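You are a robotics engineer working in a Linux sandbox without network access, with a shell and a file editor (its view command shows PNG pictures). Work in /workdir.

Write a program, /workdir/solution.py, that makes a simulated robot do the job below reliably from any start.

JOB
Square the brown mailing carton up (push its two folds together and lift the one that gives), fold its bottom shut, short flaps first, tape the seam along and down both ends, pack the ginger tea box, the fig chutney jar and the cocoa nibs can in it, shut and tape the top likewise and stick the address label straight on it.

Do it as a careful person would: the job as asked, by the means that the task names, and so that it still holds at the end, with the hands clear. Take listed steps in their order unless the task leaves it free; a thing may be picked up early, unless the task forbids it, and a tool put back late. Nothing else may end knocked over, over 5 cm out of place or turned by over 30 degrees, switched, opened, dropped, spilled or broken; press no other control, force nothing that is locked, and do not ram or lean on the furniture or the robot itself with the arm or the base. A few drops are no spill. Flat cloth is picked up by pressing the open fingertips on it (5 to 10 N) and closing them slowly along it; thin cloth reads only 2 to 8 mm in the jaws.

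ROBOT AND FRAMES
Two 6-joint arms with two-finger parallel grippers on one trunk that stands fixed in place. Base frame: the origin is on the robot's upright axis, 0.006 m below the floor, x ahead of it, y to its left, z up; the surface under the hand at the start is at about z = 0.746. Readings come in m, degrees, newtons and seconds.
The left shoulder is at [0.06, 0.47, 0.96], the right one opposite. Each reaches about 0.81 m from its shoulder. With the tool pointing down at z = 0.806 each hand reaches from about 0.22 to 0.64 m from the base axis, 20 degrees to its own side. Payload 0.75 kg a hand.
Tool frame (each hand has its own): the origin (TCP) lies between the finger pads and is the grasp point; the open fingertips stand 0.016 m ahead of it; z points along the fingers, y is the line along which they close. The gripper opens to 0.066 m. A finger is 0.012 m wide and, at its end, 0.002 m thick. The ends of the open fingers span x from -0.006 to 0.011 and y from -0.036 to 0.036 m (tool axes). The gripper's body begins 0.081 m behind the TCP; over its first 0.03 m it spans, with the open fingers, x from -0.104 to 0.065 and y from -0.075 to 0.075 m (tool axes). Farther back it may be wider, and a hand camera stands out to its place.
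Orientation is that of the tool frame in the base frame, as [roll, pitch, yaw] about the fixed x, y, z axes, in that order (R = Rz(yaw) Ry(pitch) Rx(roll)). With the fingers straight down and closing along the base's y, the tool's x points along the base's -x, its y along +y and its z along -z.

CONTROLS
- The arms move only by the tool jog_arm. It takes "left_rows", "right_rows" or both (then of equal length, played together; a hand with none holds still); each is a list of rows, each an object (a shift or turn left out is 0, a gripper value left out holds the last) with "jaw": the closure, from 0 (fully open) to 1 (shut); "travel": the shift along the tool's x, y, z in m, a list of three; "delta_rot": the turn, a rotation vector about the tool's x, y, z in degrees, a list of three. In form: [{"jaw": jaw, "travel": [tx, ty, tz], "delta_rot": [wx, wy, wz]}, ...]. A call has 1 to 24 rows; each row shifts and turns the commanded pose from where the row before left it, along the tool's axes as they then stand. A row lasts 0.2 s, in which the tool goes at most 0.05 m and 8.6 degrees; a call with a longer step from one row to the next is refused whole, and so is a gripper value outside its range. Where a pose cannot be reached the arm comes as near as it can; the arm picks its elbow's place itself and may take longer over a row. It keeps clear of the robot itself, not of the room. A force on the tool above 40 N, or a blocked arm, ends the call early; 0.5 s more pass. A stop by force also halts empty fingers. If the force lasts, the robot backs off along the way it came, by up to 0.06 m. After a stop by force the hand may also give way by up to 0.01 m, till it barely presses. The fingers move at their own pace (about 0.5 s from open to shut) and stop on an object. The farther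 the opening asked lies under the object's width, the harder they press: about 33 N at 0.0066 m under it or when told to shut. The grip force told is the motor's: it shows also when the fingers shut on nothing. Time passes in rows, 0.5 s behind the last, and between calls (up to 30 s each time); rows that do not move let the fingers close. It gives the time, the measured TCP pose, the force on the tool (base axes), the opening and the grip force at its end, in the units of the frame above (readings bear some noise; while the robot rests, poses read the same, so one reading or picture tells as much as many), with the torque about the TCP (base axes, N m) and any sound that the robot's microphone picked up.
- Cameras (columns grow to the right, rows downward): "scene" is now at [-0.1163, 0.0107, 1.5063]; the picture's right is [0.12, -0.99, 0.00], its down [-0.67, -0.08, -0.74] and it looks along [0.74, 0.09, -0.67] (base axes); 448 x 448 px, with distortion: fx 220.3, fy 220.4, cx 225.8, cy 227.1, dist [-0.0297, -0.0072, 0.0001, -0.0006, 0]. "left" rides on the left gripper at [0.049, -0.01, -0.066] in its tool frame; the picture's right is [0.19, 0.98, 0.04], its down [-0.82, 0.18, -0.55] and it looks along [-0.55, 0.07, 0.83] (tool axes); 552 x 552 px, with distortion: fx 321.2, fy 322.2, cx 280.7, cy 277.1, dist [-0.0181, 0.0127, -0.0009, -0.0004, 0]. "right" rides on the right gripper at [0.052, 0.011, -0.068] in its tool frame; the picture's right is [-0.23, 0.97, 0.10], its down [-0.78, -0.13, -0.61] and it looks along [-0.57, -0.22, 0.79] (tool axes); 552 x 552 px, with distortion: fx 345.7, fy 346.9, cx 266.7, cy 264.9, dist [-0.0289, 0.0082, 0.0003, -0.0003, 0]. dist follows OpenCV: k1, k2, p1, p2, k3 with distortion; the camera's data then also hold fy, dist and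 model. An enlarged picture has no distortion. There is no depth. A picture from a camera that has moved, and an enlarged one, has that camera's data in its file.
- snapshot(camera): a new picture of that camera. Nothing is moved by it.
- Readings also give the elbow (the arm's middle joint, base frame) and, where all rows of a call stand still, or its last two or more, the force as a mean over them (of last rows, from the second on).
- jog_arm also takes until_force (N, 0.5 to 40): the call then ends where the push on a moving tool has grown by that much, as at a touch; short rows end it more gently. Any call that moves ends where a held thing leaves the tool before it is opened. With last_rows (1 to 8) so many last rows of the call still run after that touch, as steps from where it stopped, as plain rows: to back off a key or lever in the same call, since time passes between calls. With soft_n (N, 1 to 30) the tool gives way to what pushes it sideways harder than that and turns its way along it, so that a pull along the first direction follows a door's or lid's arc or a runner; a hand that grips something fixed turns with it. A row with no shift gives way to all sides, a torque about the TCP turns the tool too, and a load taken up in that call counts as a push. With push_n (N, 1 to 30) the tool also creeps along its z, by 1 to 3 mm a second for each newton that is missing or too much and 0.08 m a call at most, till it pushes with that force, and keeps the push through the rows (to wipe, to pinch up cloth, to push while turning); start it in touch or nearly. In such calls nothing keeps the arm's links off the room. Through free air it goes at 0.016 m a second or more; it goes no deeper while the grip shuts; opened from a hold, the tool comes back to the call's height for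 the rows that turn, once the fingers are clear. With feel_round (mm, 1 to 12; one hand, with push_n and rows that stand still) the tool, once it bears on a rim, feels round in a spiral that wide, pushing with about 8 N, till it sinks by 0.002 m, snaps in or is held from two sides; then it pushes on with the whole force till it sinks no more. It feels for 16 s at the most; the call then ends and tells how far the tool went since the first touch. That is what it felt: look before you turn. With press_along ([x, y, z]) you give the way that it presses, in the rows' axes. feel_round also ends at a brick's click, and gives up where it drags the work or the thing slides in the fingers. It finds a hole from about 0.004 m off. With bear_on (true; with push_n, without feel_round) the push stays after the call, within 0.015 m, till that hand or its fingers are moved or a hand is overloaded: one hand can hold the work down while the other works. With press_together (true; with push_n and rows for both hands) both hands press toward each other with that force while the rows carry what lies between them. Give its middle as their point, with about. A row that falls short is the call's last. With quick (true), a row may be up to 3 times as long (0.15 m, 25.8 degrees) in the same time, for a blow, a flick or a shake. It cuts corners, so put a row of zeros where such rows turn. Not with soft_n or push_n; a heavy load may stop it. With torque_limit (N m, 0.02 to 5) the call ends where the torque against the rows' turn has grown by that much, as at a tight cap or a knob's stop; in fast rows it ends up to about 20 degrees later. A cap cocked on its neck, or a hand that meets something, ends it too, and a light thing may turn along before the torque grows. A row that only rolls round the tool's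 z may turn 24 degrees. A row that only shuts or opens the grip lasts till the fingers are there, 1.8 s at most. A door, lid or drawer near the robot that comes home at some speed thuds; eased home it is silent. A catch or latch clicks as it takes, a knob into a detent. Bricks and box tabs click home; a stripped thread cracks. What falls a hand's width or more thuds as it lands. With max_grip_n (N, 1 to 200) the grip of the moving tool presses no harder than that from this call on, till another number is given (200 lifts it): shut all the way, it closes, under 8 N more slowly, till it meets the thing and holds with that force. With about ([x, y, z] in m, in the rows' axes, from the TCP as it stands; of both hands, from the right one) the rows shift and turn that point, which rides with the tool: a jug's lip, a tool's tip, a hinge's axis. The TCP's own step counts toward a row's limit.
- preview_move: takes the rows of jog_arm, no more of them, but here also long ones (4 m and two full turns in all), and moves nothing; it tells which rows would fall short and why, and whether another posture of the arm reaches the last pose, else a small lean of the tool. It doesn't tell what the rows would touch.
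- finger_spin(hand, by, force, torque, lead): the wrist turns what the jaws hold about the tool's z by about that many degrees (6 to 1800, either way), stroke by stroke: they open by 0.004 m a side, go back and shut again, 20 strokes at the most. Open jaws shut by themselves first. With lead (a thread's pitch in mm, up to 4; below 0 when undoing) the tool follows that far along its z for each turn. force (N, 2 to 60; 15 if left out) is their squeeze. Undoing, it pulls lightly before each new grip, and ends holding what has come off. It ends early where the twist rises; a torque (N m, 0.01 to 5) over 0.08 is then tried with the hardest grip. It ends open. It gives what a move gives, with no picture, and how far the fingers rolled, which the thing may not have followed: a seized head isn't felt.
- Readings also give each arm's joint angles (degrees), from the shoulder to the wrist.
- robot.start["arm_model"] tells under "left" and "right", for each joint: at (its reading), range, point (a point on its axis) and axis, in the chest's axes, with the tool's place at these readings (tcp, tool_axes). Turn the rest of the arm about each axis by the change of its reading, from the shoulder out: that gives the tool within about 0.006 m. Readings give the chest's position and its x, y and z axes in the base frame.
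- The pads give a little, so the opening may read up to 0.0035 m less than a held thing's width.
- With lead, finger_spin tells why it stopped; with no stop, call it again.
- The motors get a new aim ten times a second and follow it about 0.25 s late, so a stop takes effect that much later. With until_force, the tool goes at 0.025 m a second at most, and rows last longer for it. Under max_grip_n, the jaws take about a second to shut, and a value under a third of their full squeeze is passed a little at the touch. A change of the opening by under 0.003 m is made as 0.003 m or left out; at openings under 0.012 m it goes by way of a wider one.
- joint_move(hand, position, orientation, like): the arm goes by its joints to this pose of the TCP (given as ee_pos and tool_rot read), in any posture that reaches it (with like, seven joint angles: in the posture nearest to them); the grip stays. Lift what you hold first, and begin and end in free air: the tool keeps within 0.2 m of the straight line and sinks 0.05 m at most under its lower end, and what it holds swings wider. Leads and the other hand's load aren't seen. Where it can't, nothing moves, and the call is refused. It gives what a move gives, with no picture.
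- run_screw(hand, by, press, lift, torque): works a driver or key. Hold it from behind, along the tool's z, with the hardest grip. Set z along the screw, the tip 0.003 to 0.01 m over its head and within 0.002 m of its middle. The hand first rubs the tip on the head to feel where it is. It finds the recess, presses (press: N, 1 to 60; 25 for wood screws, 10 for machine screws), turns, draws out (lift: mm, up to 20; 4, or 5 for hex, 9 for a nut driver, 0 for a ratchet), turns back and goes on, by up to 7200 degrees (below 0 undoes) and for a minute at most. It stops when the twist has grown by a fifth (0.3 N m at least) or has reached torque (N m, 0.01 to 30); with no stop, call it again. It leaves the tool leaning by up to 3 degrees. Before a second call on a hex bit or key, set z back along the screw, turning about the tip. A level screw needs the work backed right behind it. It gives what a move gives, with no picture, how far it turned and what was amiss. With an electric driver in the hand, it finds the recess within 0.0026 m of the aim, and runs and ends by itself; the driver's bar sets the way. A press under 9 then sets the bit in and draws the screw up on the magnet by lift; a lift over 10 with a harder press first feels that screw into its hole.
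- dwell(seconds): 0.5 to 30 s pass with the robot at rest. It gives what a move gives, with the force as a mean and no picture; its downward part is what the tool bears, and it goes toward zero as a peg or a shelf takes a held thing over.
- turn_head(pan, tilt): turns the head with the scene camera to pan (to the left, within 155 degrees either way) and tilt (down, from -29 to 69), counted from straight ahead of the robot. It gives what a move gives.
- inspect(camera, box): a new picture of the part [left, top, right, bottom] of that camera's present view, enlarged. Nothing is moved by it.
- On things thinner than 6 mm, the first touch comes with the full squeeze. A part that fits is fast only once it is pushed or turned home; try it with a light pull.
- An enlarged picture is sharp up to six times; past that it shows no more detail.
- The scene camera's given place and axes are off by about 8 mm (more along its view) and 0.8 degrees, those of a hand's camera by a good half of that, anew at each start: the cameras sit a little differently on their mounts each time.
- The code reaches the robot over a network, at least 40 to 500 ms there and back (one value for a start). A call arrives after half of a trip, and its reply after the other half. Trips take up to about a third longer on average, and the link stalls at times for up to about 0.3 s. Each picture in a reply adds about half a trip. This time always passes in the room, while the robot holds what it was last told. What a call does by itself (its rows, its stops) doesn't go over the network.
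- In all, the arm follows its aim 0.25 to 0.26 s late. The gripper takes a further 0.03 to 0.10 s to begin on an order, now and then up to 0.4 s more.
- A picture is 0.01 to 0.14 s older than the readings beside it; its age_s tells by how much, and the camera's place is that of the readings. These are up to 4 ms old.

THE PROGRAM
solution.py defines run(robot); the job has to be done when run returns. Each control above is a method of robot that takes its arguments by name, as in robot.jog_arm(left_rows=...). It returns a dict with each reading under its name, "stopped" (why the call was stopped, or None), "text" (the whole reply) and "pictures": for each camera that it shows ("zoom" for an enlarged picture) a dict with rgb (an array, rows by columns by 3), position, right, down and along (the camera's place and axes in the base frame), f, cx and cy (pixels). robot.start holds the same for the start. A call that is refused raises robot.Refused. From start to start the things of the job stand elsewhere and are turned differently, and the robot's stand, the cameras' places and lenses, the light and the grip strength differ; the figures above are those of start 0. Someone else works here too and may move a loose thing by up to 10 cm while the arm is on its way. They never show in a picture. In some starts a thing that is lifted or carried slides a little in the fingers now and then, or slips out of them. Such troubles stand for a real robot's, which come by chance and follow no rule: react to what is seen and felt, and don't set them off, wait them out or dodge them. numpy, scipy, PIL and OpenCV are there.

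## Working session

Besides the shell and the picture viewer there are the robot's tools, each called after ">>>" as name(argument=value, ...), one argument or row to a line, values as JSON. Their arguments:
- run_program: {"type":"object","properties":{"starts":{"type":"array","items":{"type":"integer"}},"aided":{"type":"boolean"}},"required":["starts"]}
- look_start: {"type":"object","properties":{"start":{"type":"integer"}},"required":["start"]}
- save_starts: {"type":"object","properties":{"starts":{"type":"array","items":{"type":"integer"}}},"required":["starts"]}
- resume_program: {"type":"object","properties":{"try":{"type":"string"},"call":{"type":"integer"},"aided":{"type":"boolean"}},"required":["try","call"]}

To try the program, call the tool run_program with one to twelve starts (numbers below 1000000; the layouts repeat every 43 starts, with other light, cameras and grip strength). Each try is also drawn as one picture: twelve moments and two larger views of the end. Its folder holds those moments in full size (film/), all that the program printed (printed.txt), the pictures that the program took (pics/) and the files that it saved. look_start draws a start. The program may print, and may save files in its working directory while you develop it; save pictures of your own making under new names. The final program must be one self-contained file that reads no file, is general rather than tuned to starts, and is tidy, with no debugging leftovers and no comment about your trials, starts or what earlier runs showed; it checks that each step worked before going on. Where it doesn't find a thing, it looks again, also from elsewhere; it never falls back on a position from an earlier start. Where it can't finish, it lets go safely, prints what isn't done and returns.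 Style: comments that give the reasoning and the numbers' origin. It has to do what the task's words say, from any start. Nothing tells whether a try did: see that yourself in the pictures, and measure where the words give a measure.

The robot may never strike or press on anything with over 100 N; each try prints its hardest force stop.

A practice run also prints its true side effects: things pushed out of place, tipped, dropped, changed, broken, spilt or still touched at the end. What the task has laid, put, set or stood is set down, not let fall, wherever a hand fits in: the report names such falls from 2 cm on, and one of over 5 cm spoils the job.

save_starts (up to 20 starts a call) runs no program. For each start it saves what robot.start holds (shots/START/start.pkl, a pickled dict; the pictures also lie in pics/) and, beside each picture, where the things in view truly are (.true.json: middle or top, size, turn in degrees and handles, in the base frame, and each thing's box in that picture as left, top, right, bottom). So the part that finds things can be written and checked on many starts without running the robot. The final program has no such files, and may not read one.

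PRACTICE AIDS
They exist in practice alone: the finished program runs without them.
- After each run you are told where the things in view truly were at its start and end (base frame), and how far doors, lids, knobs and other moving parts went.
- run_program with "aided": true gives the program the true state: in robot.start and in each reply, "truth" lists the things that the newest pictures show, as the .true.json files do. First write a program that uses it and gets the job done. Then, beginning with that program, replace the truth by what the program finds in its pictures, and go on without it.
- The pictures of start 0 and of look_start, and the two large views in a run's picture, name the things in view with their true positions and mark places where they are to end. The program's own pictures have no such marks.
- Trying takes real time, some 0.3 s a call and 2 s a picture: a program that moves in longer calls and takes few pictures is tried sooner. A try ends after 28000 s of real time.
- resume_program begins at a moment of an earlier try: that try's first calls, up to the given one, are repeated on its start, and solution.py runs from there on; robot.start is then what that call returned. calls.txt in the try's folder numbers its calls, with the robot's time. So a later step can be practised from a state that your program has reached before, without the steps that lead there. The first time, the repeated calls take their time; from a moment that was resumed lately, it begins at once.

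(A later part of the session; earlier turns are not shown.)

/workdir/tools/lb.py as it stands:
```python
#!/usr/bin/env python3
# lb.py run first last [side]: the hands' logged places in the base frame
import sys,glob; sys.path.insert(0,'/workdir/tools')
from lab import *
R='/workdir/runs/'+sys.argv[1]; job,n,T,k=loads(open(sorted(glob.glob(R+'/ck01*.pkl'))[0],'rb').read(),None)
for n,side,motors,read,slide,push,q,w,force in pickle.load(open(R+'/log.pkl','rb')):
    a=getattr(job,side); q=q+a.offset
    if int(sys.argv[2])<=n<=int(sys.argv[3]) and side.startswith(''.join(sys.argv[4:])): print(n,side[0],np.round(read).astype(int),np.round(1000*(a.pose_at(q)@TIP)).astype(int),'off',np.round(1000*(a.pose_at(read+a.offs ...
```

```bash
cd /workdir; sed -n 1,140p src/7_ways.py
```

```text
# ------------------------------------------------------------ the hands' poses for each step
# In the carton's frame unless said otherwise. A pair of poses or ways is [left, right].

OUTSIDE = END + CARD
SQUEEZE = 12    # the push on the flat carton's folds


def touching(point, R, part=TIP, push=ZERO):
    """The hand's pose with `part` of it at `point`."""
    return Pose(point - R @ part, R, np.asarray(push, float))


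def above(pose, height):
    return pose.shifted(Z * height)


def raising(angle, force=0, gap=0, tilt=33):
    """Both hands at the carton's two folds, with its short walls raised to `angle`.

    The left fold has the long wall under it: there steep fingers are a stop, borne down on the
    table so that they cannot ride over it, and later lean back from the wall that comes up. The
    right fold, with the short wall under it, is the one that gives; it is pushed along that wall,
    whose end lies 5 to 9 mm high. With the heel on the table, `tilt` sets the toe to that height.
    """
    along, force = vec(cos(angle), 0, sin(angle)), force * ramp(angle, (20, 40, 65, 102, 120), (1, .75, .4, .35, 0))
    left, right = ramp(angle, (45, 85), (25, 53)), ramp(angle, (40, 70), (tilt, 20))
    # Past 125 degrees the right hand only sinks, and the carton slides under it.
    crease = vec(END + WIDTH * max(0, cos(125) - cos(angle)), 0, .012 * sin(tilt) - WIDTH * sin(FLAT))
    fold = crease + (WIDTH + ramp(angle, (15, 45), (0, .0025)) + gap) * along
    return [touching((-END - gap, 0, .012 * sin(left)), tool(0, left), TOE, force * max(.3, cos(angle)) * (X - Z) - 2 * Z),
            touching(fold, tool(180, right), TOE, -force * along - Z * (2 + force / 3) * (angle <= FLAT))]


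def opening():
    """The main poses of each hand in squaring up; the left one's last two take it away."""
    left, right = zip(raising(FLAT, gap=.01), *map(raising, (10, 45, 70, 102.5)))
    return [[above(left[0], .08), *left, left[-1].shifted((-.03, 0, .02)), left[-1].shifted((-.07, 0, .155))],
            [above(right[0], .08), *right, raising(134)[1]]]


def rolling(start, end, angle):
    """Each hand's ways to carry the carton between them, as in a lathe, and roll it by `angle`
    about the x axis of the frames `start` and `end`. The shut right fingertips are only a pivot;
    the open left ones turn it. Fingertips slide on the walls when over 15 degrees off square."""
    def way(side, R, turning):
        def hand(axis, share, gap=0, load=0):
            return axis @ touching(side * (OUTSIDE + gap) * X, turn('x', turning * (share - .5)) @ R, TOE,
                                   (0 if gap else -side * CLASP, 0, load))

        return [hand(above(start, .09), 0, .03), hand(start, 0, .02), hand(start, 0),
                *[hand(axis, share, load=weight) for axis, share in zip(high[0].toward(high[1], shares), shares)],
                hand(end, 1), hand(end, 1, .02), hand(above(end, .09), 1, .03)]

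    # The flaps' corners swing 0.147 m out from the carton's middle. Unless it is rolled, it slides.
    lift, weight = (.055, 1.5) if angle else (0, 0)
    high = [Pose((*axis.p[:2], max(start.p[2], end.p[2]) + lift), axis.R) for axis in (start, end)]
    shares = np.linspace(0, 1, 7)
    # Till it is taped, the left fingertips keep it square; for that they must not lie along its creases.
    middles = (0, 25, 45, -10) if angle < 0 else (0, -25, 25, -45, 45)
    return [[way(-1, turn('x', middle) @ tool(0, 80), angle) for middle in middles],
            [way(1, turn('x', middle) @ tool(180, 78), 0) for middle in (0, -30, 30)]]


# The push between the hands, and where the axis of each roll passes through the carton before and
# after it: from lying onto its top flaps, from there onto its side again, and on onto its bottom.
CLASP = 8
HIGH_AXIS, FAR_AXIS = Pose((0, 0, SIDE + .028)), Pose((0, .026, TUBE))
STAND_UP, LAY_DOWN = (HIGH_AXIS, FAR_AXIS, -90), (FAR_AXIS, HIGH_AXIS, 90)
SET_UPRIGHT = Pose((0, .018, SIDE + .002)), Pose((0, 0, WALL / 2 + .021)), 90
ON_ITS_SIDE = Pose((0, -.025, 0))

# While folding, the left hand leans in from the left with its jaws one above the other, and the
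# right one comes from above with its jaws along x; the bulky sides point away from the robot.
FOLDERS = [tool(yaw, tilt, -90) for yaw, tilt in ((0, 48), (0, 57), (-15, 55), (0, 40))]
WEDGE, BACKING_JAWS = tool(90, 0), .048


def on_flap(crease, inward, angle, radii, off):
    """A point `off` outside a flap that is folded by `angle`, and the flap's outward normal."""
    normal = Z * sin(angle) - inward * cos(angle)
    return crease + (Z * cos(angle) + inward * sin(angle)) * ramp(angle, (0, 45, 90), radii) + normal * off, normal


def short_flap(rim, side, R, angle, gap=0):
    """One fingertip of the open left (-1) or right (1) hand on the short flap of its side."""
    y, radii = (.02, (.05, .046, .04)) if side < 0 else (.038, (.06, .062, .066))
    point, normal = on_flap((side * END, y, rim), -side * X, angle, radii, CARD + gap)
    return touching(point, R, TIP - Y * WIDE / 2, -normal * (0 if gap else 1.8))


def wedging(rim, depth, push=ZERO):
    """The open right hand with one fingertip at the edge of each folded short flap."""
    return touching((0, .038, rim - depth), WEDGE, push=push)


def long_flap(rim, side, R, angle, gap=0):
    """The shut left fingertips on the near (-1) or the far (1) long flap. They rub it towards its
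    crease, which bears the carton down on the table instead of pushing it away."""
    point, normal = on_flap((-.055, side * SIDE, rim + CARD), -side * Y, angle,
                            (.068, .053, .048), CARD + gap + ramp(angle, (0, 25), (.006, 0)))
    corner = min(normal @ R @ vec(x, y, 0) for x in (-.006, .006) for y in (-.002, .002))
    return touching(point - normal * corner, R, push=-normal * (0 if gap else 4))


def backing(rim, angle, gap=0):
    """One right fingertip on the near flap. The other ends up 0.02 m lower, before the near wall,
    and backs that wall once the jaws have closed to BACKING_JAWS."""
    point, normal = on_flap((-.025, -SIDE, rim + CARD), Y, angle, [.052] * 3, CARD + .002 + gap)
    return touching(point, turn('x', 20) @ tool(0, -12), TOE + Y * WIDE / 2, -normal * (0 if gap else 4))


def sweeping(flap, *which, start=-3, count=19):
    """From above, down behind a flap that stands at the angle `start`, and over with it."""
    behind = flap(*which, start, .014)
    return [above(behind, .04), behind, *[flap(*which, angle) for angle in np.linspace(start, 90, count)]]


def closing(flap, *which):
    """The same for a long flap that has been folded, and has sprung back by about half."""
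    return sweeping(flap, *which, start=35, count=7)


def folding(rim):
    """In their main poses, the ways of the left hand and of the right one for the short flaps and
    the near one, and then of each for the far flap."""
    sweep = functools.partial(sweeping, count=3)
    return [[sweep(short_flap, rim, -1, R) + sweep(long_flap, rim, -1, R) for R in FOLDERS],
            [sweep(short_flap, rim, 1, WEDGE)],
            [sweep(long_flap, rim, 1, R) for R in FOLDERS], [closing(backing, rim)]]


def holding(point, R, part, start, force):
    """The way for a part of the left hand to come down on a point of the carton's top."""
    return [touching(point + off, R, part, -Z * push) for off, push in ((start, 0), (.012 * Z, 0), (ZERO, force))]


def straddling(rim):
    """An open fingertip on each long flap, leaning away from the tape gun."""
    return [holding(vec(-.06, 0, rim + 2 * CARD), tool(*hand), HEEL, Z * .09, 12)
            for hand in ((0, 60), (-15, 60), (0, 48), (-25, 55), (15, 60))]
```

```bash
cd /workdir; ls runs/129_start171 | head -50; cat runs/129_start171/printed.txt | head -40; sed -n 1,140p runs/129_start171/log.txt | cut -c1-220
```

```text
calls.txt
ck01_68.pkl
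film
film.png
fit191_lying_carton.jpg
fit192_lying_carton.jpg
fit193_lying_carton.jpg
fit194_lying_carton.jpg
fit195_tea_box.jpg
fit196_can.jpg
fit197_jar.jpg
fit198_lying_carton.jpg
fit199_tea_box.jpg
fit200_can.jpg
fit201_jar.jpg
fit202_feeder.jpg
fit203_feeder.jpg
fit204_feeder.jpg
fit208_feeder.jpg
fit211_lying_carton.jpg
fit212_tea_box.jpg
fit213_can.jpg
fit214_can.jpg
fit215_can.jpg
fit216_jar.jpg
fit217_jar.jpg
fit218_jar.jpg
fit226_lying_carton.jpg
fit227_lying_carton.jpg
fit228_lying_carton.jpg
fit233_lying_carton.jpg
fit245_tea_box.jpg
fit246_can.jpg
fit247_jar.jpg
fit248_standing_carton.jpg
fit249_standing_carton.jpg
fit250_standing_carton.jpg
fit251_lying_carton.jpg
fit252_lying_carton.jpg
fit256_lying_carton.jpg
fit268_tea_box.jpg
fit269_can.jpg
fit270_jar.jpg
fit271_standing_carton.jpg
fit272_standing_carton.jpg
fit273_standing_carton.jpg
fit274_lying_carton.jpg
fit275_lying_carton.jpg
fit276_lying_carton.jpg
fit277_tea_box.jpg
  191 look lying_carton q0.64 (0.333 -0.270 -94) moved [ -1 -20] skew=97.2
        true tilt 0 yaw -94.0 mid [ 0.338 -0.235  0.808] bbf=0 btf=0 bw=106 lbf=0 ltf=0 lw=74 rbf=-0 rtf=-0 rw=74
  192 look lying_carton q0.76 (0.341 -0.211 -94) moved [ 7 39] skew=74
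        true tilt 0 yaw -94.0 mid [ 0.338 -0.235  0.808] bbf=0 btf=0 bw=106 ftf=0 lbf=0 ltf=0 lw=74 rbf=-0 rtf=-0 rw=74
  193 look lying_carton q0.77 (0.340 -0.211 -94) moved [0 0] skew=73.8
        true tilt 0 yaw -94.0 mid [ 0.338 -0.235  0.808] bbf=0 btf=0 bw=106 ftf=0 lbf=0 ltf=0 lw=74 rbf=-0 rtf=-0 rw=74
  194 look lying_carton q0.77 (0.340 -0.210 -94) moved [0 1] skew=73.8
        true tilt 0 yaw -94.0 mid [ 0.338 -0.235  0.808] bbf=0 btf=0 bw=106 lbf=0 ltf=0 lw=74 rbf=-0 rtf=-0 rw=74
== 2 stand it up n=194 t=446
  195 look tea_box q0.88 (0.399 0.184 64) moved [7 6] length=0.0795 width=0.0422 height=0.056 err [8 5] -1 [0.079, 0.042, 0.062]
  196 look can q0.93 (0.381 -0.642 -28) moved [-1 -1] width=0.0516 height=0.0697 err [0 0] -0 [0.05, 0.05, 0.071]
  197 look jar q0.82 (0.414 -0.739 -37) moved [-3  2] width=0.0521 height=0.0673 err [-1  2] -0 [0.052, 0.052, 0.066]
  198 look lying_carton q0.79 (0.340 -0.211 -94) moved [ 0 -1] skew=73.9
        true tilt 0 yaw -94.0 mid [ 0.338 -0.235  0.808] bbf=0 btf=0 bw=106 fbf=0 ftf=0 lbf=0 ltf=0 lw=74 rbf=-0 rtf=-0 rw=74
  199 look tea_box q0.89 (0.399 0.184 65) moved [7 6] length=0.0797 width=0.0422 height=0.0561 err [8 5] -0 [0.079, 0.042, 0.062]
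  200 look can q0.93 (0.381 -0.642 -28) moved [-2  0] width=0.0511 height=0.0673 err [0 0] -0 [0.05, 0.05, 0.071]
  201 look jar q0.82 (0.416 -0.742 -37) moved [-1 -1] width=0.0523 height=0.0646 err [ 1 -1] -0 [0.052, 0.052, 0.066]
  202 look feeder q0.51 (0.501 0.058 -107) moved [-2  0]  err [2 2] -2 
  203 look feeder q0.48 (0.500 0.058 -108) moved [-3  0]  err [1 2] -3 
  204 look feeder q0.50 (0.501 0.058 -107) moved [1 0]  err [2 2] -2 
  208 look feeder q0.80 (0.502 0.059 -106) moved [-1  1]  err [3 2] -1 
  spot (0.340 -0.211 -94) 0.001 [] 0s
  208 enter left 0.001 #0 [-58.  50.  59. -18.  52.  45.] ['make_room', 'enter_carton']
  209 enter right 0.020 #0 [ -28.   11.  134.   37.   56. -140.] ['make_room', 'enter_carton']
  211 look lying_carton q0.76 (0.340 -0.210 -94) moved [0 0] skew=73.9
        true tilt 0 yaw -94.0 mid [ 0.338 -0.235  0.808] bbf=0 btf=0 bw=106 fbf=0 ftf=0 lbf=0 ltf=0 lw=74 rbf=-0 rtf=-0 rw=74
  212 look tea_box q0.87 (0.399 0.184 64) moved [8 6] length=0.0798 width=0.0415 height=0.056 err [8 5] -1 [0.079, 0.042, 0.062]
  213 look can q0.47 (0.382 -0.641 -28) moved [0 0] width=0.0481 height=0.067 err [1 1] -0 [0.05, 0.05, 0.071]
  214 look can q0.00 (0.417 -0.739 -28) moved [ 35 -98] width=0.0506 height=0.067 err [ 36 -97] -0 [0.05, 0.05, 0.071]
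  215 look can q0.00 (0.415 -0.739 -28) moved [-2  1] width=0.048 height=0.067 err [ 34 -97] -0 [0.05, 0.05, 0.071]
  216 look jar q0.60 (0.413 -0.740 -37) moved [-3  1] width=0.05 height=0.0659 err [-2  1] -0 [0.052, 0.052, 0.066]
  217 look jar q0.61 (0.414 -0.740 -37) moved [-3  1] width=0.0515 height=0.0656 err [-1  1] -0 [0.052, 0.052, 0.066]
  218 look jar q0.62 (0.414 -0.739 -37) moved [0 1] width=0.0517 height=0.0659 err [-1  2] -0 [0.052, 0.052, 0.066]
  226 look lying_carton q0.66 (0.346 -0.222 -96) moved [7 2] skew=92.2
        true tilt 0 yaw -94.0 mid [ 0.344 -0.208  0.81 ] bbf=0 btf=0 bw=99 fbf=0 ftf=0 lbf=0 ltf=0 lw=81 rbf=-0 rtf=-0 rw=81
  227 look lying_carton q0.74 (0.346 -0.192 -94) moved [ 7 32] skew=80.4
        true tilt 0 yaw -94.0 mid [ 0.344 -0.208  0.81 ] bbf=0 btf=0 bw=99 lbf=0 ltf=0 lw=81 rbf=-0 rtf=-0 rw=81
  228 look lying_carton q0.78 (0.345 -0.191 -93) moved [0 0] skew=80.7
        true tilt 0 yaw -94.0 mid [ 0.344 -0.208  0.81 ] bbf=0 btf=0 bw=99 lbf=0 ltf=0 lw=81 rbf=-0 rtf=-0 rw=81
  228 enter left 0.013 #3 [-48.  36. 101.  54. -51.   2.] ['stand_up', 'roll']
  191 look lying_carton q0.64 (0.333 -0.270 -94) moved [ -1 -20] skew=97.2
        true tilt 0 yaw -94.0 mid [ 0.338 -0.235  0.808] bbf=0 btf=0 bw=106 lbf=0 ltf=0 lw=74 rbf=-0 rtf=-0 rw=74
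  192 look lying_carton q0.76 (0.341 -0.211 -94) moved [ 7 39] skew=74
        true tilt 0 yaw -94.0 mid [ 0.338 -0.235  0.808] bbf=0 btf=0 bw=106 ftf=0 lbf=0 ltf=0 lw=74 rbf=-0 rtf=-0 rw=74
  193 look lying_carton q0.77 (0.340 -0.211 -94) moved [0 0] skew=73.8
        true tilt 0 yaw -94.0 mid [ 0.338 -0.235  0.808] bbf=0 btf=0 bw=106 ftf=0 lbf=0 ltf=0 lw=74 rbf=-0 rtf=-0 rw=74
  194 look lying_carton q0.77 (0.340 -0.210 -94) moved [0 1] skew=73.8
        true tilt 0 yaw -94.0 mid [ 0.338 -0.235  0.808] bbf=0 btf=0 bw=106 lbf=0 ltf=0 lw=74 rbf=-0 rtf=-0 rw=74
== 2 stand it up n=194 t=446
  195 look tea_box q0.88 (0.399 0.184 64) moved [7 6] length=0.0795 width=0.0422 height=0.056 err [8 5] -1 [0.079, 0.042, 0.062]
  196 look can q0.93 (0.381 -0.642 -28) moved [-1 -1] width=0.0516 height=0.0697 err [0 0] -0 [0.05, 0.05, 0.071]
  197 look jar q0.82 (0.414 -0.739 -37) moved [-3  2] width=0.0521 height=0.0673 err [-1  2] -0 [0.052, 0.052, 0.066]
  198 look lying_carton q0.79 (0.340 -0.211 -94) moved [ 0 -1] skew=73.9
        true tilt 0 yaw -94.0 mid [ 0.338 -0.235  0.808] bbf=0 btf=0 bw=106 fbf=0 ftf=0 lbf=0 ltf=0 lw=74 rbf=-0 rtf=-0 rw=74
  199 look tea_box q0.89 (0.399 0.184 65) moved [7 6] length=0.0797 width=0.0422 height=0.0561 err [8 5] -0 [0.079, 0.042, 0.062]
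  200 look can q0.93 (0.381 -0.642 -28) moved [-2  0] width=0.0511 height=0.0673 err [0 0] -0 [0.05, 0.05, 0.071]
  201 look jar q0.82 (0.416 -0.742 -37) moved [-1 -1] width=0.0523 height=0.0646 err [ 1 -1] -0 [0.052, 0.052, 0.066]
  202 look feeder q0.51 (0.501 0.058 -107) moved [-2  0]  err [2 2] -2 
  203 look feeder q0.48 (0.500 0.058 -108) moved [-3  0]  err [1 2] -3 
  204 look feeder q0.50 (0.501 0.058 -107) moved [1 0]  err [2 2] -2 
  208 look feeder q0.80 (0.502 0.059 -106) moved [-1  1]  err [3 2] -1 
  spot (0.340 -0.211 -94) 0.001 [] 0s
  208 enter left 0.001 #0 [-58.  50.  59. -18.  52.  45.] ['make_room', 'enter_carton']
  209 enter right 0.020 #0 [ -28.   11.  134.   37.   56. -140.] ['make_room', 'enter_carton']
  211 look lying_carton q0.76 (0.340 -0.210 -94) moved [0 0] skew=73.9
        true tilt 0 yaw -94.0 mid [ 0.338 -0.235  0.808] bbf=0 btf=0 bw=106 fbf=0 ftf=0 lbf=0 ltf=0 lw=74 rbf=-0 rtf=-0 rw=74
  212 look tea_box q0.87 (0.399 0.184 64) moved [8 6] length=0.0798 width=0.0415 height=0.056 err [8 5] -1 [0.079, 0.042, 0.062]
  213 look can q0.47 (0.382 -0.641 -28) moved [0 0] width=0.0481 height=0.067 err [1 1] -0 [0.05, 0.05, 0.071]
  214 look can q0.00 (0.417 -0.739 -28) moved [ 35 -98] width=0.0506 height=0.067 err [ 36 -97] -0 [0.05, 0.05, 0.071]
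  215 look can q0.00 (0.415 -0.739 -28) moved [-2  1] width=0.048 height=0.067 err [ 34 -97] -0 [0.05, 0.05, 0.071]
  216 look jar q0.60 (0.413 -0.740 -37) moved [-3  1] width=0.05 height=0.0659 err [-2  1] -0 [0.052, 0.052, 0.066]
  217 look jar q0.61 (0.414 -0.740 -37) moved [-3  1] width=0.0515 height=0.0656 err [-1  1] -0 [0.052, 0.052, 0.066]
  218 look jar q0.62 (0.414 -0.739 -37) moved [0 1] width=0.0517 height=0.0659 err [-1  2] -0 [0.052, 0.052, 0.066]
  226 look lying_carton q0.66 (0.346 -0.222 -96) moved [7 2] skew=92.2
        true tilt 0 yaw -94.0 mid [ 0.344 -0.208  0.81 ] bbf=0 btf=0 bw=99 fbf=0 ftf=0 lbf=0 ltf=0 lw=81 rbf=-0 rtf=-0 rw=81
  227 look lying_carton q0.74 (0.346 -0.192 -94) moved [ 7 32] skew=80.4
        true tilt 0 yaw -94.0 mid [ 0.344 -0.208  0.81 ] bbf=0 btf=0 bw=99 lbf=0 ltf=0 lw=81 rbf=-0 rtf=-0 rw=81
  228 look lying_carton q0.78 (0.345 -0.191 -93) moved [0 0] skew=80.7
        true tilt 0 yaw -94.0 mid [ 0.344 -0.208  0.81 ] bbf=0 btf=0 bw=99 lbf=0 ltf=0 lw=81 rbf=-0 rtf=-0 rw=81
  228 enter left 0.013 #3 [-48.  36. 101.  54. -51.   2.] ['stand_up', 'roll']
   TXT 229 left hand out of reach, approached as far as the arm can: row 10 (row 10: the arm can't take that pose from this posture; short by 0.005 m and 3.0 degrees)
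  231 enter right 0.020 #1 [ -19.   20.  131.   66.   91. -123.] ['stand_up', 'roll']
  233 look lying_carton q0.78 (0.345 -0.191 -93) moved [0 0] skew=80.7
        true tilt 0 yaw -94.0 mid [ 0.344 -0.208  0.81 ] bbf=0 btf=0 bw=99 lbf=0 ltf=0 lw=81 rbf=-0 rtf=-0 rw=81
   TXT 237 stopped in row 10 (right hand): the force on the tool passed its limit at 44 N (the readings are from after the stop); the commanded pose is now the measured on
TROUBLE n=237 stand_up roll both trace _logged_play play: a move was stopped: stopped in row 10 (right hand): the force on the tool passed its limit at 44 N (the readings are from after the stop); the commanded pose is n
Trying again, as a move was stopped: stopped in row 10 (right hand): the force on the tool passed its limit at 44 N (the readings are from after the stop); the commanded pose is now the measured one.
  245 look tea_box q0.88 (0.399 0.184 64) moved [7 6] length=0.0801 width=0.0419 height=0.056 err [8 5] -1 [0.079, 0.042, 0.062]
  246 look can q0.95 (0.381 -0.642 -28) moved [-1 -1] width=0.0515 height=0.0705 err [0 0] -0 [0.05, 0.05, 0.071]
  247 look jar q0.81 (0.416 -0.742 -37) moved [ 0 -1] width=0.0529 height=0.0641 err [ 1 -1] -0 [0.052, 0.052, 0.066]
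  248 look standing_carton q0.37 (0.384 -0.220 -81) moved [ 19 -13] skew=74.4 left=-13 right=11 near=13.2 far=14.3
        true tilt 0 yaw -91.0 mid [ 0.35  -0.198  0.81 ] rbf=-0 rw=78
  249 look standing_carton q0.51 (0.260 -0.169 -92) moved [-105   38] skew=89 left=0.601 right=1.71 near=-11.6 far=11
        true tilt 0 yaw -91.0 mid [ 0.35  -0.198  0.81 ] rbf=-0 rw=78
  250 look standing_carton q0.55 (0.256 -0.169 -92) moved [-4  0] skew=87.6 left=0.902 right=2.01 near=-9.79 far=11.4
        true tilt 0 yaw -91.0 mid [ 0.35  -0.198  0.81 ] rbf=-0 rw=78
  251 look lying_carton q0.80 (0.352 -0.179 -91) moved [ 7 12] skew=78.1
        true tilt 0 yaw -91.0 mid [ 0.35  -0.198  0.81 ] rbf=-0 rw=78
  252 look lying_carton q0.81 (0.352 -0.179 -91) moved [ 7 12] skew=78.1
        true tilt 0 yaw -91.0 mid [ 0.35  -0.198  0.81 ] rbf=-0 rw=78
  252 enter left 0.012 #3 [-48.  35. 104.  51. -51.   4.] ['stand_up', 'roll']
  254 enter right 0.020 #1 [ -16.   22.  127.   67.   92. -121.] ['stand_up', 'roll']
  256 look lying_carton q0.78 (0.351 -0.179 -91) moved [-1  0] skew=78
        true tilt 0 yaw -91.0 mid [ 0.35  -0.198  0.81 ] bbf=0 btf=2 bw=102 lbf=0 ltf=0 lw=78 rbf=-0 rtf=-0 rw=78
   TXT 260 stopped in row 11 (right hand): the force on the tool passed its limit at 40 N (the readings are from after the stop); the commanded pose is now the measured on
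TROUBLE n=260 stand_up roll both trace _logged_play play: a move was stopped: stopped in row 11 (right hand): the force on the tool passed its limit at 40 N (the readings are from after the stop); the commanded pose is n
Trying again, as a move was stopped: stopped in row 11 (right hand): the force on the tool passed its limit at 40 N (the readings are from after the stop); the commanded pose is now the measured one.
  268 look tea_box q0.88 (0.399 0.184 65) moved [7 6] length=0.0795 width=0.0418 height=0.056 err [8 5] -0 [0.079, 0.042, 0.062]
  269 look can q0.95 (0.381 -0.642 -28) moved [-2  0] width=0.0512 height=0.0709 err [0 0] -0 [0.05, 0.05, 0.071]
  270 look jar q0.82 (0.413 -0.739 -37) moved [-3  2] width=0.0521 height=0.0675 err [-2  2] -0 [0.052, 0.052, 0.066]
  271 look standing_carton q0.32 (0.386 -0.220 -82) moved [ 21 -13] skew=75.8 left=-12 right=14 near=12.8 far=14.6
        true tilt 0 yaw -88.0 mid [ 0.353 -0.194  0.808] rbf=-0
  272 look standing_carton q0.47 (0.240 -0.158 -87) moved [-125   50] skew=87.3 left=-0.887 right=-8.06 near=2.5 far=-3.75
        true tilt 0 yaw -88.0 mid [ 0.353 -0.194  0.808] rbf=-0
  273 look standing_carton q0.52 (0.253 -0.164 -88) moved [13 -6] skew=89.2 left=-5.65 right=-3.34 near=-6.38 far=9.31
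        true tilt 0 yaw -88.0 mid [ 0.353 -0.194  0.808] rbf=-0
  274 look lying_carton q0.82 (0.354 -0.166 -88) moved [ 2 13] skew=72.1
        true tilt 0 yaw -88.0 mid [ 0.353 -0.194  0.808] rbf=-0
  275 look lying_carton q0.82 (0.354 -0.167 -88) moved [ 2 12] skew=72.6
        true tilt 0 yaw -88.0 mid [ 0.353 -0.194  0.808] rbf=-0
  276 look lying_carton q0.83 (0.354 -0.167 -88) moved [0 0] skew=72.1
        true tilt 0 yaw -88.0 mid [ 0.353 -0.194  0.808] rbf=-0
  277 look tea_box q0.87 (0.399 0.185 65) moved [8 7] length=0.0787 width=0.042 height=0.056 err [8 6] -0 [0.079, 0.042, 0.062]
  278 look can q0.95 (0.381 -0.642 -28) moved [-1 -1] width=0.0515 height=0.0705 err [0 0] -0 [0.05, 0.05, 0.071]
  279 look jar q0.82 (0.416 -0.742 -37) moved [-1 -1] width=0.0523 height=0.0648 err [ 1 -1] -0 [0.052, 0.052, 0.066]
  280 look feeder q0.75 (0.498 0.072 -114) moved [-4 13]  err [4 3] 1 
  spot (0.344 -0.182 -83) 0.013 [] 0s
  280 enter left 0.010 #0 [-59.  54.  48. -11.  62.  34.] ['make_room', 'drag']
  281 enter right 0.020 #0 [ 22.  10. 121.   0.  49.  22.] ['make_room', 'drag']
  283 look lying_carton q0.79 (0.354 -0.167 -88) moved [0 0] skew=75.8
        true tilt 0 yaw -88.0 mid [ 0.353 -0.188  0.808] bbf=0 btf=1 bw=104 fbf=0 ftf=1 lbf=0 ltf=0 lw=76 rbf=-0 rw=76
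  284 look tea_box q0.89 (0.398 0.183 66) moved [7 5] length=0.0813 width=0.0413 height=0.056 err [7 4] 1 [0.079, 0.042, 0.062]
  285 look can q0.95 (0.381 -0.642 -28) moved [-2  0] width=0.0515 height=0.0707 err [0 0] -0 [0.05, 0.05, 0.071]
  286 look jar q0.81 (0.414 -0.739 -37) moved [-3  2] width=0.0522 height=0.067 err [-1  2] -0 [0.052, 0.052, 0.066]
   TXT 287 stopped in row 7 (right hand): the force on the tool passed its limit at 50 N (the readings are from after the stop); the commanded pose is now the measured one
TROUBLE n=287 stand_up roll square_up make_room drag trace _logged_play play: a move was stopped: stopped in row 7 (right hand): the force on the tool passed its limit at 50 N (the readings are from after the stop); the 
Trying again, as a move was stopped: stopped in row 7 (right hand): the force on the tool passed its limit at 50 N (the readings are from after the stop); the commanded pose is now the measured one.
  299 look tea_box q0.90 (0.398 0.183 63) moved [6 5] length=0.0813 width=0.042 height=0.0563 err [7 4] -2 [0.079, 0.042, 0.062]
  300 look can q0.95 (0.381 -0.642 -28) moved [-1 -1] width=0.0516 height=0.0704 err [0 0] -0 [0.05, 0.05, 0.071]
  301 look jar q0.82 (0.416 -0.742 -37) moved [-1 -1] width=0.0521 height=0.0648 err [ 1 -1] -0 [0.052, 0.052, 0.066]
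  302 look standing_carton q0.36 (0.387 -0.219 -82) moved [ 22 -11] skew=76.1 left=-15 right=9 near=11.7 far=-13.6
        true tilt 0 yaw -89.0 mid [ 0.356 -0.196  0.81 ] rbf=-0 rw=81
  303 look standing_carton q0.46 (0.307 -0.185 -90) moved [-58  22] skew=95 left=6.78 right=15 near=2.49 far=-3.36
        true tilt 0 yaw -89.0 mid [ 0.356 -0.196  0.81 ] rbf=-0 rw=81
  304 look standing_carton q0.52 (0.308 -0.180 -90) moved [0 5] skew=90.9 left=10.1 right=12.9 near=1.91 far=-2.89
        true tilt 0 yaw -89.0 mid [ 0.356 -0.196  0.81 ] rbf=-0 rw=81
  305 look lying_carton q0.81 (0.357 -0.181 -89) moved [  3 -14] skew=80.8
        true tilt 0 yaw -89.0 mid [ 0.356 -0.196  0.81 ] rbf=-0 rw=81
  306 look lying_carton q0.81 (0.357 -0.181 -89) moved [  3 -14] skew=80.7
        true tilt 0 yaw -89.0 mid [ 0.356 -0.196  0.81 ] rbf=-0 rw=81
  306 enter left 0.019 #3 [-49.  34. 105.  48. -50.   6.] ['stand_up', 'roll']
  308 enter right 0.020 #1 [ -15.   24.  124.   66.   93. -119.] ['stand_up', 'roll']
  310 look lying_carton q0.83 (0.357 -0.180 -89) moved [0 1] skew=80.4
        true tilt 0 yaw -89.0 mid [ 0.356 -0.196  0.81 ] bbf=0 btf=1 bw=99 lbf=0 ltf=0 lw=81 rbf=-0 rtf=-0 rw=81
   TXT 314 stopped in row 11 (right hand): the force on the tool passed its limit at 40 N (the readings are from after the stop); the commanded pose is now the measured on
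TROUBLE n=314 stand_up roll both trace _logged_play play: a move was stopped: stopped in row 11 (right hand): the force on the tool passed its limit at 40 N (the readings are from after the stop); the commanded pose is n
Trying again, as a move was stopped: stopped in row 11 (right hand): the force on the tool passed its limit at 40 N (the readings are from after the stop); the commanded pose is now the measured one.
  323 look tea_box q0.89 (0.398 0.184 64) moved [7 6] length=0.0805 width=0.0418 height=0.0567 err [7 5] -1 [0.079, 0.042, 0.062]
  324 look can q0.95 (0.381 -0.642 -28) moved [-1 -1] width=0.0515 height=0.0704 err [0 0] -0 [0.05, 0.05, 0.071]
  325 look jar q0.81 (0.416 -0.742 -37) moved [ 0 -1] width=0.0526 height=0.0644 err [ 1 -1] -0 [0.052, 0.052, 0.066]
  326 look standing_carton q0.30 (0.345 -0.210 -81) moved [-20  -2] skew=75.3 left=-11.8 right=14.2 near=-14.1 far=2.8
        true tilt 0 yaw -86.0 mid [ 0.361 -0.189  0.809] rbf=-0
  327 look standing_carton q0.47 (0.312 -0.172 -87) moved [-53  36] skew=92.1 left=13 right=10.1 near=2.3 far=-2.82
        true tilt 0 yaw -86.0 mid [ 0.361 -0.189  0.809] rbf=-0
  328 look standing_carton q0.49 (0.311 -0.173 -87) moved [-1 -1] skew=92.3 left=12.8 right=10.5 near=6.53 far=-2.25
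        true tilt 0 yaw -86.0 mid [ 0.361 -0.189  0.809] rbf=-0
  329 look lying_carton q0.81 (0.361 -0.169 -86) moved [ 4 11] skew=77.7
        true tilt 0 yaw -86.0 mid [ 0.361 -0.189  0.809] rbf=-0
  330 look lying_carton q0.82 (0.362 -0.169 -86) moved [ 4 11] skew=77.6
        true tilt 0 yaw -86.0 mid [ 0.361 -0.189  0.809] rbf=-0
  331 look lying_carton q0.82 (0.362 -0.170 -86) moved [0 0] skew=77.9
        true tilt 0 yaw -86.0 mid [ 0.361 -0.189  0.809] rbf=-0
  332 look tea_box q0.87 (0.399 0.184 64) moved [7 6] length=0.0799 width=0.0418 height=0.056 err [8 5] -1 [0.079, 0.042, 0.062]
  333 look can q0.95 (0.381 -0.642 -28) moved [-2  0] width=0.0512 height=0.0709 err [0 0] -0 [0.05, 0.05, 0.071]
  334 look jar q0.81 (0.414 -0.739 -37) moved [-3  2] width=0.0519 height=0.0674 err [-1  2] -0 [0.052, 0.052, 0.066]
  335 look feeder q0.81 (0.497 0.071 -115) moved [-1 -1]  err [3 2] -0 
  spot (0.342 -0.185 -83) 0.013 [] 0s
  335 enter left 0.010 #0 [-59.  55.  44. -11.  64.  34.] ['make_room', 'drag']
  336 enter right 0.020 #0 [ 21.  12. 118.   0.  50.  21.] ['make_room', 'drag']
  338 look lying_carton q0.79 (0.361 -0.170 -86) moved [0 0] skew=75.3
```

```bash
cd /workdir; sed -n 95,353p src/2_arms.py
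```

```text
    def travel_left(self, q):
        motors = q - self.offset
        return np.minimum(motors - JOINT_LOW, JOINT_HIGH - motors).min(-1)

    def solve(self, poses, bend):
        """The postures along a way, elbow up and with the wrist bent to the side `bend` (1 or -1).
        With them, how far the way keeps from a stretched arm, a joint's end and a straight wrist
        (where two joints whirl), on the scale of a clearance: 2 mm for a degree."""
        R = self.shoulder.R.T @ np.array([pose.R for pose in poses])
        x, y, z = (self.shoulder.inverse() @ np.array([pose.p for pose in poses]) - R[..., 2] * HAND).T
        span = np.sqrt(x * x + y * y + z * z)
        slope, waist = atan2(np.hypot(x, y), z), atan2(y, x)
        upper, lower = (np.degrees(np.arccos(np.clip((a * a + span * span - b * b) / (2 * a * span), -1, 1)))
                        for a, b in ((UPPER_ARM, FOREARM), (FOREARM, UPPER_ARM)))
        W = turn('y', -slope - lower) @ turn('z', -waist) @ R
        q = np.column_stack([waist, slope - upper - CRANK, upper + lower + CRANK,
                             atan2(bend * W[:, 1, 2], bend * W[:, 0, 2]),
                             bend * atan2(np.hypot(W[:, 0, 2], W[:, 1, 2]), W[:, 2, 2]),
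                             atan2(bend * W[:, 2, 1], -bend * W[:, 2, 0])])
        leap = np.abs(np.diff(q, axis=0)).max(initial=0)
        angle = min(self.travel_left(q).min() - 2, .7 * (np.abs(q[:, 4]).min() - 4), 130 - leap)
        return q, min(.002 * angle, .595 - span.max())

    def balls(self, q, width=None, load=None):
        """Middles and radii of the balls round the load, fingers, hand, forearm and upper arm."""
        elbow, wrist, R, _ = self.links(np.atleast_2d(q))
        finger = FINGER_BALLS + vec(0, (self.width if width is None else width) / 2, 0, 0)
        hand = np.vstack([self.load if load is None else load,
                          finger, finger * vec(1, -1, 1, 1), HAND_BALLS])
        along = np.linspace(.2, 1, 5)[:, None]
        middles = [wrist[:, None] + (hand[:, :3] + Z * HAND) @ R.transpose(0, 2, 1),
                   wrist[:, None] + (elbow - wrist)[:, None] * along,
                   elbow[:, None] + (self.shoulder.p - elbow)[:, None] * along[:3]]
        return np.concatenate(middles, 1), np.r_[hand[:, 3], np.full(8, .045)]

    def clearance(self, q, blocks, other=None, **bulk):
        """For each posture, the gap to the blocks, to the other arm and to its own links."""
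        middles, radii = self.balls(q, **bulk)
        # The last eleven balls are the wrist and the links: four adjoin the hand, and one the foot.
        gap = (distance_to(blocks, middles) - radii)[:, :-1].min(1)
        pairs = [(middles[:, :-11], radii[:-11], middles[:, -7:], radii[-7:] - .01)]
        if other:
            pairs.append((middles, radii, *other.balls(other.q)))
        for a, ra, b, rb in pairs:
            apart = np.sqrt(((a[:, :, None] - b[:, None]) ** 2).sum(-1)) - ra[:, None] - rb
            gap = np.minimum(gap, apart.min((1, 2)))
        return gap

    def choose(self, ways, blocks, other=None, enough=AMPLE, **bulk):
        """Of several ways (lists of poses) the first with enough to spare in reach and room, or else
        the one with the most: its margin, the way and its postures."""
        best = SimpleNamespace(margin=-np.inf)
        for way in ways:
            options = [self.solve(way, bend) for bend in (1, -1)]
            for path, margin in sorted(options, key=lambda option: np.abs(option[0][0] - self.q).max()):
                if margin > best.margin:
                    margin = min(margin, self.clearance(path, blocks, other, **bulk).min(), AMPLE)
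                if margin > best.margin:    # the robot itself keeps off its base by where it takes the hand to be
                    margin = min(margin, self.clearance(path - self.offset, BASE, width=0, load=NOTHING).min() + .008)
                if margin > best.margin:
                    best = SimpleNamespace(margin=margin, way=way, path=path)
            if best.margin >= enough:
                break
        return best

    def lag(self, q, push):
        """By how much the joints rest short of their motors' aim."""
        elbow, wrist, R, axes = self.links(q)
        origins = np.array([self.shoulder.p, self.shoulder.p, elbow, wrist, wrist, wrist])
        pushing, bearing = (np.cross(axes, wrist + R @ (Z * HAND + point) - origins) @ force
                            for point, force in ((self.point, push), (self.middle, Z * self.weight)))
        flex = (pushing + bearing) / STIFFNESS + vec(0, 0, 0, 0, 0, self.give * max(pushing[5], 0))
        lever = (np.outer([1.6, 1.6, 0, 0, 0, 0], elbow - self.shoulder.p)
                 + np.outer([1.2, 1.2, 1.2, 0, 0, 0], wrist - elbow) + R @ Z * .05)
        lever = np.cross(axes, lever) @ Z
        return np.degrees(flex) + DROOP * lever + (FRICTION + DRAG * abs(lever)) * self.slide

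    def felt(self, direction):
        """The push that way, by the lag of the last joint: it is the softest, with the least friction."""
        free, pushing = (self.lag(self.q, push)[5] for push in (ZERO, direction))
        return (self.motors[5] - self.read[5] - free) / (pushing - free)

    def lead(self, q, push):
        """Notes the next posture and gives the motors' aim that makes up for the joints' lag."""
        # Friction takes its full value within a tenth of a degree.
        self.slide = np.clip(self.slide + 10 * (q - self.q), -1, 1)
        self.q, self.push = q, push
        return q - self.offset + self.lag(q, push)

    def row(self, motors):
        """The jog_arm row that takes the commanded pose on to these angles."""
        step = self.pose_at(self.motors).inverse() @ self.pose_at(motors)
        self.motors = motors
        return {'travel': step.p.tolist(), 'delta_rot': twist_of(step.R).tolist()}

    def rows_between(self, a, b):
        """How many rows a step takes, a little under jog_arm's 0.05 m and 8.6 degrees each."""
        step = self.pose_at(a).inverse() @ self.pose_at(b)
        return max(norm(step.p) / .045, norm(twist_of(step.R)) / 7.8, np.abs(b - a).max() / 9)

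    def restart(self):
        """After a stop, the robot commands about the pose that it has measured."""
        self.motors, self.q = self.read, self.read + self.offset
        self.slide, self.push, self.anchored = np.zeros(6), ZERO, False


class Rig:
    """Moves the two arms."""

    def __init__(self, robot):
        self.robot = robot
        self.arms = self.left, self.right = Arm('left'), Arm('right')
        self.sounds = ''
        self.dice = np.random.default_rng(0)
        self.note(robot.start)
        for arm in self.arms:
            arm.restart()

    def other(self, arm):
        return self.right if arm is self.left else self.left

    def note(self, reply):
        for arm in self.arms:
            if arm.side + '_joint angles' in reply:
                arm.read = np.delete(reply[arm.side + '_joint angles'], 2) * arm.mirror
                arm.width = reply[arm.side + '_grip_width']
        self.sounds += ''.join(line for line in reply['text'].splitlines() if 'heard' in line)
        return reply

    def call(self, control, **arguments):
        try:
            return self.note(getattr(self.robot, control)(**arguments))
        except self.robot.Refused as refusal:
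            raise Trouble(f'{control} was refused: {refusal}') from None

    def anchor(self, arm):
        """Rows are relative; a joint_move on the spot makes the commanded pose a known one.
        Close by the other arm it is refused, and has to wait."""
        motors = arm.read + arm.lag(arm.read + arm.offset, ZERO)
        pose, q = arm.as_told(motors), arm.read + arm.offset
        with contextlib.suppress(Trouble):
            self.call('joint_move', hand=arm.side, position=pose.p.tolist(),
                      orientation=Rotation.from_matrix(pose.R).as_euler('xyz', degrees=True).tolist(),
                      like=np.insert(motors * arm.mirror, 2, 0).tolist())
            arm.motors, arm.q, arm.push, arm.anchored = motors, q, ZERO, True

    def play(self, paths, width=None, **options):
        """Plays {arm: [(posture, push), ...]} together, an entry a row where the limits allow."""
        rows = {arm: [] for arm in paths}
        for entries in zip(*paths.values()):
            legs = [(arm, arm.motors, arm.lead(*entry)) for arm, entry in zip(paths, entries)]
            parts = 1 + int(max(arm.rows_between(a, b) for arm, a, b in legs))
            for arm, a, b in legs:
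                rows[arm] += [arm.row(a + (b - a) * (k + 1) / parts) for k in range(parts)]
        if width is not None:
            for arm in paths:
                rows[arm][0]['jaw'] = float(np.clip(1 - width / WIDE, 0, 1))
        for first in range(0, max(map(len, rows.values())), 24):
            reply = self.call('jog_arm', **options,
                              **{arm.side + '_rows': rows[arm][first:first + 24] for arm in paths})
            if reply['stopped']:
                for arm in paths:
                    arm.restart()
                raise Trouble(f'a move was stopped: {reply["stopped"]}')
            if 'out of reach' in reply['text']:
                break
        if 'out of reach' in reply['text'] or any(np.abs(arm.read - arm.motors).max() > 25 for arm in paths):
            for arm in paths:
                arm.restart()
                self.anchor(arm)
            raise Astray('an arm could not follow its way')

    def trace(self, ways, step=.02, width=None):
        """Takes {arm: [pose, ...]} along straight lines, in step; `step` is the way per row."""
        lines = {arm: [arm.aim] for arm in ways}
        for poses in zip(*ways.values()):
            legs = [(lines[arm][-1], pose) for arm, pose in zip(ways, poses)]
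            # A turn counts like the way of a point 0.15 m out; a push grows by 3 N a row at most.
            count = 1 + int(max(max(norm(b.p - a.p) / step, norm(b.push - a.push) / 3,
                                    norm(twist_of(a.R.T @ b.R)) / min(6, 380 * step))
                                for a, b in legs))
            for arm, (a, b) in zip(ways, legs):
                lines[arm] += a.toward(b, np.arange(1, count + 1) / count)
        paths = {}
        for arm, line in lines.items():
            path, margin = arm.solve(line, np.sign(arm.q[4]))
            if margin < -.006:
                raise Trouble(f'the {arm.side} arm cannot reach along its way')
            paths[arm] = [(q, pose.push) for q, pose in zip(path, line)][1:]
        self.play(paths, width)

    def go(self, arm, *poses, **how):
        self.trace({arm: poses}, **how)

    def both(self, pairs, **how):
        self.trace(dict(zip(self.arms, zip(*pairs))), **how)

    def jaws(self, arm, width, force=200):
        self.play({arm: [(arm.q, arm.push)]}, width, max_grip_n=force)

    def ease(self, arm):
        """Stops making up for the elbow's friction: on a stretched arm it reads as half of the 40 N that end a move."""
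        arm.slide[2] = 0
        self.play({arm: [(arm.q, arm.push)]})

    def route(self, arm, goal, blocks):
        """A clear path by the joints: straight, or else by way of one raised posture near each end."""
        def line(a, b):
            return np.linspace(a, b, 2 + int(np.abs((b - a) * vec(2, 2, 2, 1, 1, 1)).max() / 5))

        def gaps(path):
            return arm.clearance(path, blocks, self.other(arm))

        # Keep 2.5 cm off everything; near an end that is closer, no closer than that end.
        ends = np.array([arm.q, goal])
        end_gaps = gaps(ends) - .003

        def clear(a, b):
            path = line(a, b)
            from_ends = np.abs(path[:, None] - ends).max(-1)
            return (gaps(path) > np.minimum(.025, (end_gaps + .0007 * from_ends).min(1))).all()

        if clear(*ends):
            return list(ends)
        exits = [[end] for end in ends]
        for spread in (6, 12, 20, 30, 45):
            for end, found in zip(ends, exits):
                for _ in range(10):
                    via = end + spread * (self.dice.normal(size=6) * vec(1, .5, .7, 1, 1, 1)
                                          - vec(0, 1, 0, 0, 0, 0))
                    if arm.travel_left(via) > 5 and via[2] > 25 and via[1] > -50 and clear(end, via):
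                        found.append(via)
            ways = sorted(([arm.q, a, b, goal] for a, b in itertools.product(*exits)),
                          key=lambda way: norm(np.diff(way, axis=0), axis=1).sum())
            for way in ways[:20] + ways[20::1 + len(ways) // 40]:
                if clear(way[1], way[2]):
                    return way
        raise Trouble(f'the {arm.side} arm finds no clear way')

    def travel(self, arm, goal, blocks, width=None, tries=3):
        """Takes the arm to a posture through free air, easing in and out; slower with a load."""
        if len(arm.load) and width is not None:
            raise Trouble(f'the {arm.side} hand is not free')
        if not arm.anchored:
            self.anchor(arm)
        corners = self.route(arm, goal, blocks)
        fine = np.vstack([np.linspace(a, b, 8) for a, b in zip(corners, corners[1:])])
        length = np.cumsum([0] + [arm.rows_between(a, b) for a, b in zip(fine, fine[1:])])
        time = np.linspace(0, 1, 3 + int(length[-1] * (2.2 if len(arm.load) else 1.4)))[1:]
        done = (time - np.sin(2 * np.pi * time) / 20) * length[-1]
        path = np.column_stack([ramp(done, length, joint) for joint in fine.T])
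        try:
            self.play({arm: [(q, ZERO) for q in path]}, width)
        except Astray:
            # Where the wrist passes through straight, the robot may lose track; go on from there.
            if tries == 1:
                raise
            self.travel(arm, goal, blocks, width, tries - 1)
```

```bash
cd /workdir; for r in $(ls -d runs/1[12][0-9]_start*); do grep -h "enter left.*\['stand_up', 'roll'\]" $r/log.txt 2>/dev/null | awk -v r=$r '{print r, $0}'; done | awk '{print $1,$2,$5,$6}' | column -c 200 | head -60; grep -l "stand_up roll" runs/1[12][0-9]_start*/log.txt; sed -n 228,246p runs/129_start171/calls.txt | cut -c1-200; ls runs/129_start171/film runs/129_start171/pics | head -40
```

```text
runs/128_start171/log.txt
runs/129_start171/log.txt
228 502.7 s inspect
229 505.7 s jog_arm
230 506.7 s joint_move
231 511.1 s jog_arm
232 514.5 s jog_arm
233 514.5 s inspect
234 516.4 s jog_arm
235 517.9 s jog_arm
236 523.3 s jog_arm
237 525.8 s jog_arm
238 527.6 s jog_arm
239 529.4 s jog_arm
240 530.2 s joint_move
241 535.5 s jog_arm
242 536.6 s jog_arm
243 537.4 s joint_move
244 542.4 s jog_arm
245 542.5 s inspect
246 542.8 s inspect
runs/129_start171/film:
00_0s.png
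01_27s.png
02_51s.png
03_79s.png
04_115s.png
05_162s.png
06_226s.png
07_285s.png
08_356s.png
09_448s.png
10_558s.png
11_682s.png

runs/129_start171/pics:
225_zoom.json
225_zoom.png
226_zoom.json
226_zoom.png
227_zoom.json
227_zoom.png
228_zoom.json
228_zoom.png
229_zoom.json
229_zoom.png
230_zoom.json
230_zoom.png
231_zoom.json
231_zoom.png
232_zoom.json
232_zoom.png
233_zoom.json
233_zoom.png
235_zoom.json
235_zoom.png
236_zoom.json
236_zoom.png
237_zoom.json
237_zoom.png
238_zoom.jsonbash: column: command not found
```

```bash
cd /workdir; tools/lb.py 129_start171 233 238 | cut -c1-230
```

```text
234 l [-49  50  96  55 -56  15] [356 -73 830] off [1 1 0] P [0 0 0] F [-6  8  8]
234 r [ -17   37  130   70   85 -142] [ 333 -343  829] off [0 0 2] P [0 0 0] F [-8  1  6]
235 l [-52  51  91  54 -55  14] [355 -93 830] off [-10  -7   4] P [ 0 -8  0] F [-6 11  6]
235 r [ -13   37  131   74   84 -142] [ 335 -323  829] off [-3  4  2] P [0 8 0] F [  8  -3 -11]
236 l [-53  40  98  47 -50 -76] [354 -91 908] off [-2 -4  8] P [ 2 -8  2] F [ 4 -3  3]
236 r [  -4   37   98   65  102 -114] [ 419 -312  907] off [-6  8  4] P [-2  8  2] F [-12   1   3]
237 l [-53  47  96  44 -55 -71] [352 -92 860] off [0 0 0] P [0 0 0] F [-6  8  2]
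237 r [  -5   42   95   67  101 -120] [ 428 -307  887] off [0 0 0] P [0 0 0] F [11 -4  1]
238 r [  -7   37   93   66  105 -114] [ 436 -326  930] off [-1  3  4] P [0 0 0] F [-2  1 -6]
```

```bash
cd /workdir; for r in $(ls -d runs/1[12][0-9]_start*); do grep -h "enter left.*\['stand_up', 'roll'\]" $r/log.txt 2>/dev/null | awk -v r=$r '{print r, $0}'; done | awk '{print $1,$2,$5,$6}' > /tmp/w.txt; awk '{print $4}' /tmp/w.txt | sort | uniq -c; grep -v '#0' /tmp/w.txt | tail -40; for r in 128_start214 128_start174 128_start221 128_start227 128_start238; do n=$(grep -h "enter right.*\['stand_up', 'roll'\]" runs/$r/log.txt | head -1 | awk '{print $1}'); echo $r $(grep -A3 "enter right.*\['stand_up', 'roll'\]" runs/$r/log.txt | grep -o 'skew=[0-9.]*'); tools/lb.py $r $((n+3)) $((n+6)) | cut -c1-130; done
```

```text
      1 #1
      5 #3
runs/110_start183 163 0.010 #1
runs/110_start189 109 0.011 #3
runs/128_start214 189 0.011 #3
runs/129_start171 228 0.013 #3
runs/129_start171 252 0.012 #3
runs/129_start171 306 0.019 #3
128_start214
4 r [-43 -18 105   0  93 -43] [ 243 -657 1064] off [0 0 1] P [0 0 0] F [-6  6 -8]
128_start174
4 r [-43 -18 105   0  93 -44] [ 239 -650 1067] off [ 2 -1  1] P [0 0 0] F [-1  2 -5]
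128_start221
4 r [-43 -18 105   0  93 -44] [ 248 -656 1064] off [ 0  0 -1] P [0 0 0] F [ 1 -1 -7]
128_start227
4 r [-44 -18 105   0  93 -44] [ 256 -651 1067] off [-1  1  0] P [0 0 0] F [ 8 -7  4]
128_start238
4 r [-44 -18 105   0  93 -44] [ 242 -656 1065] off [ 0 -1  0] P [0 0 0] F [ 9 -7  5]
```

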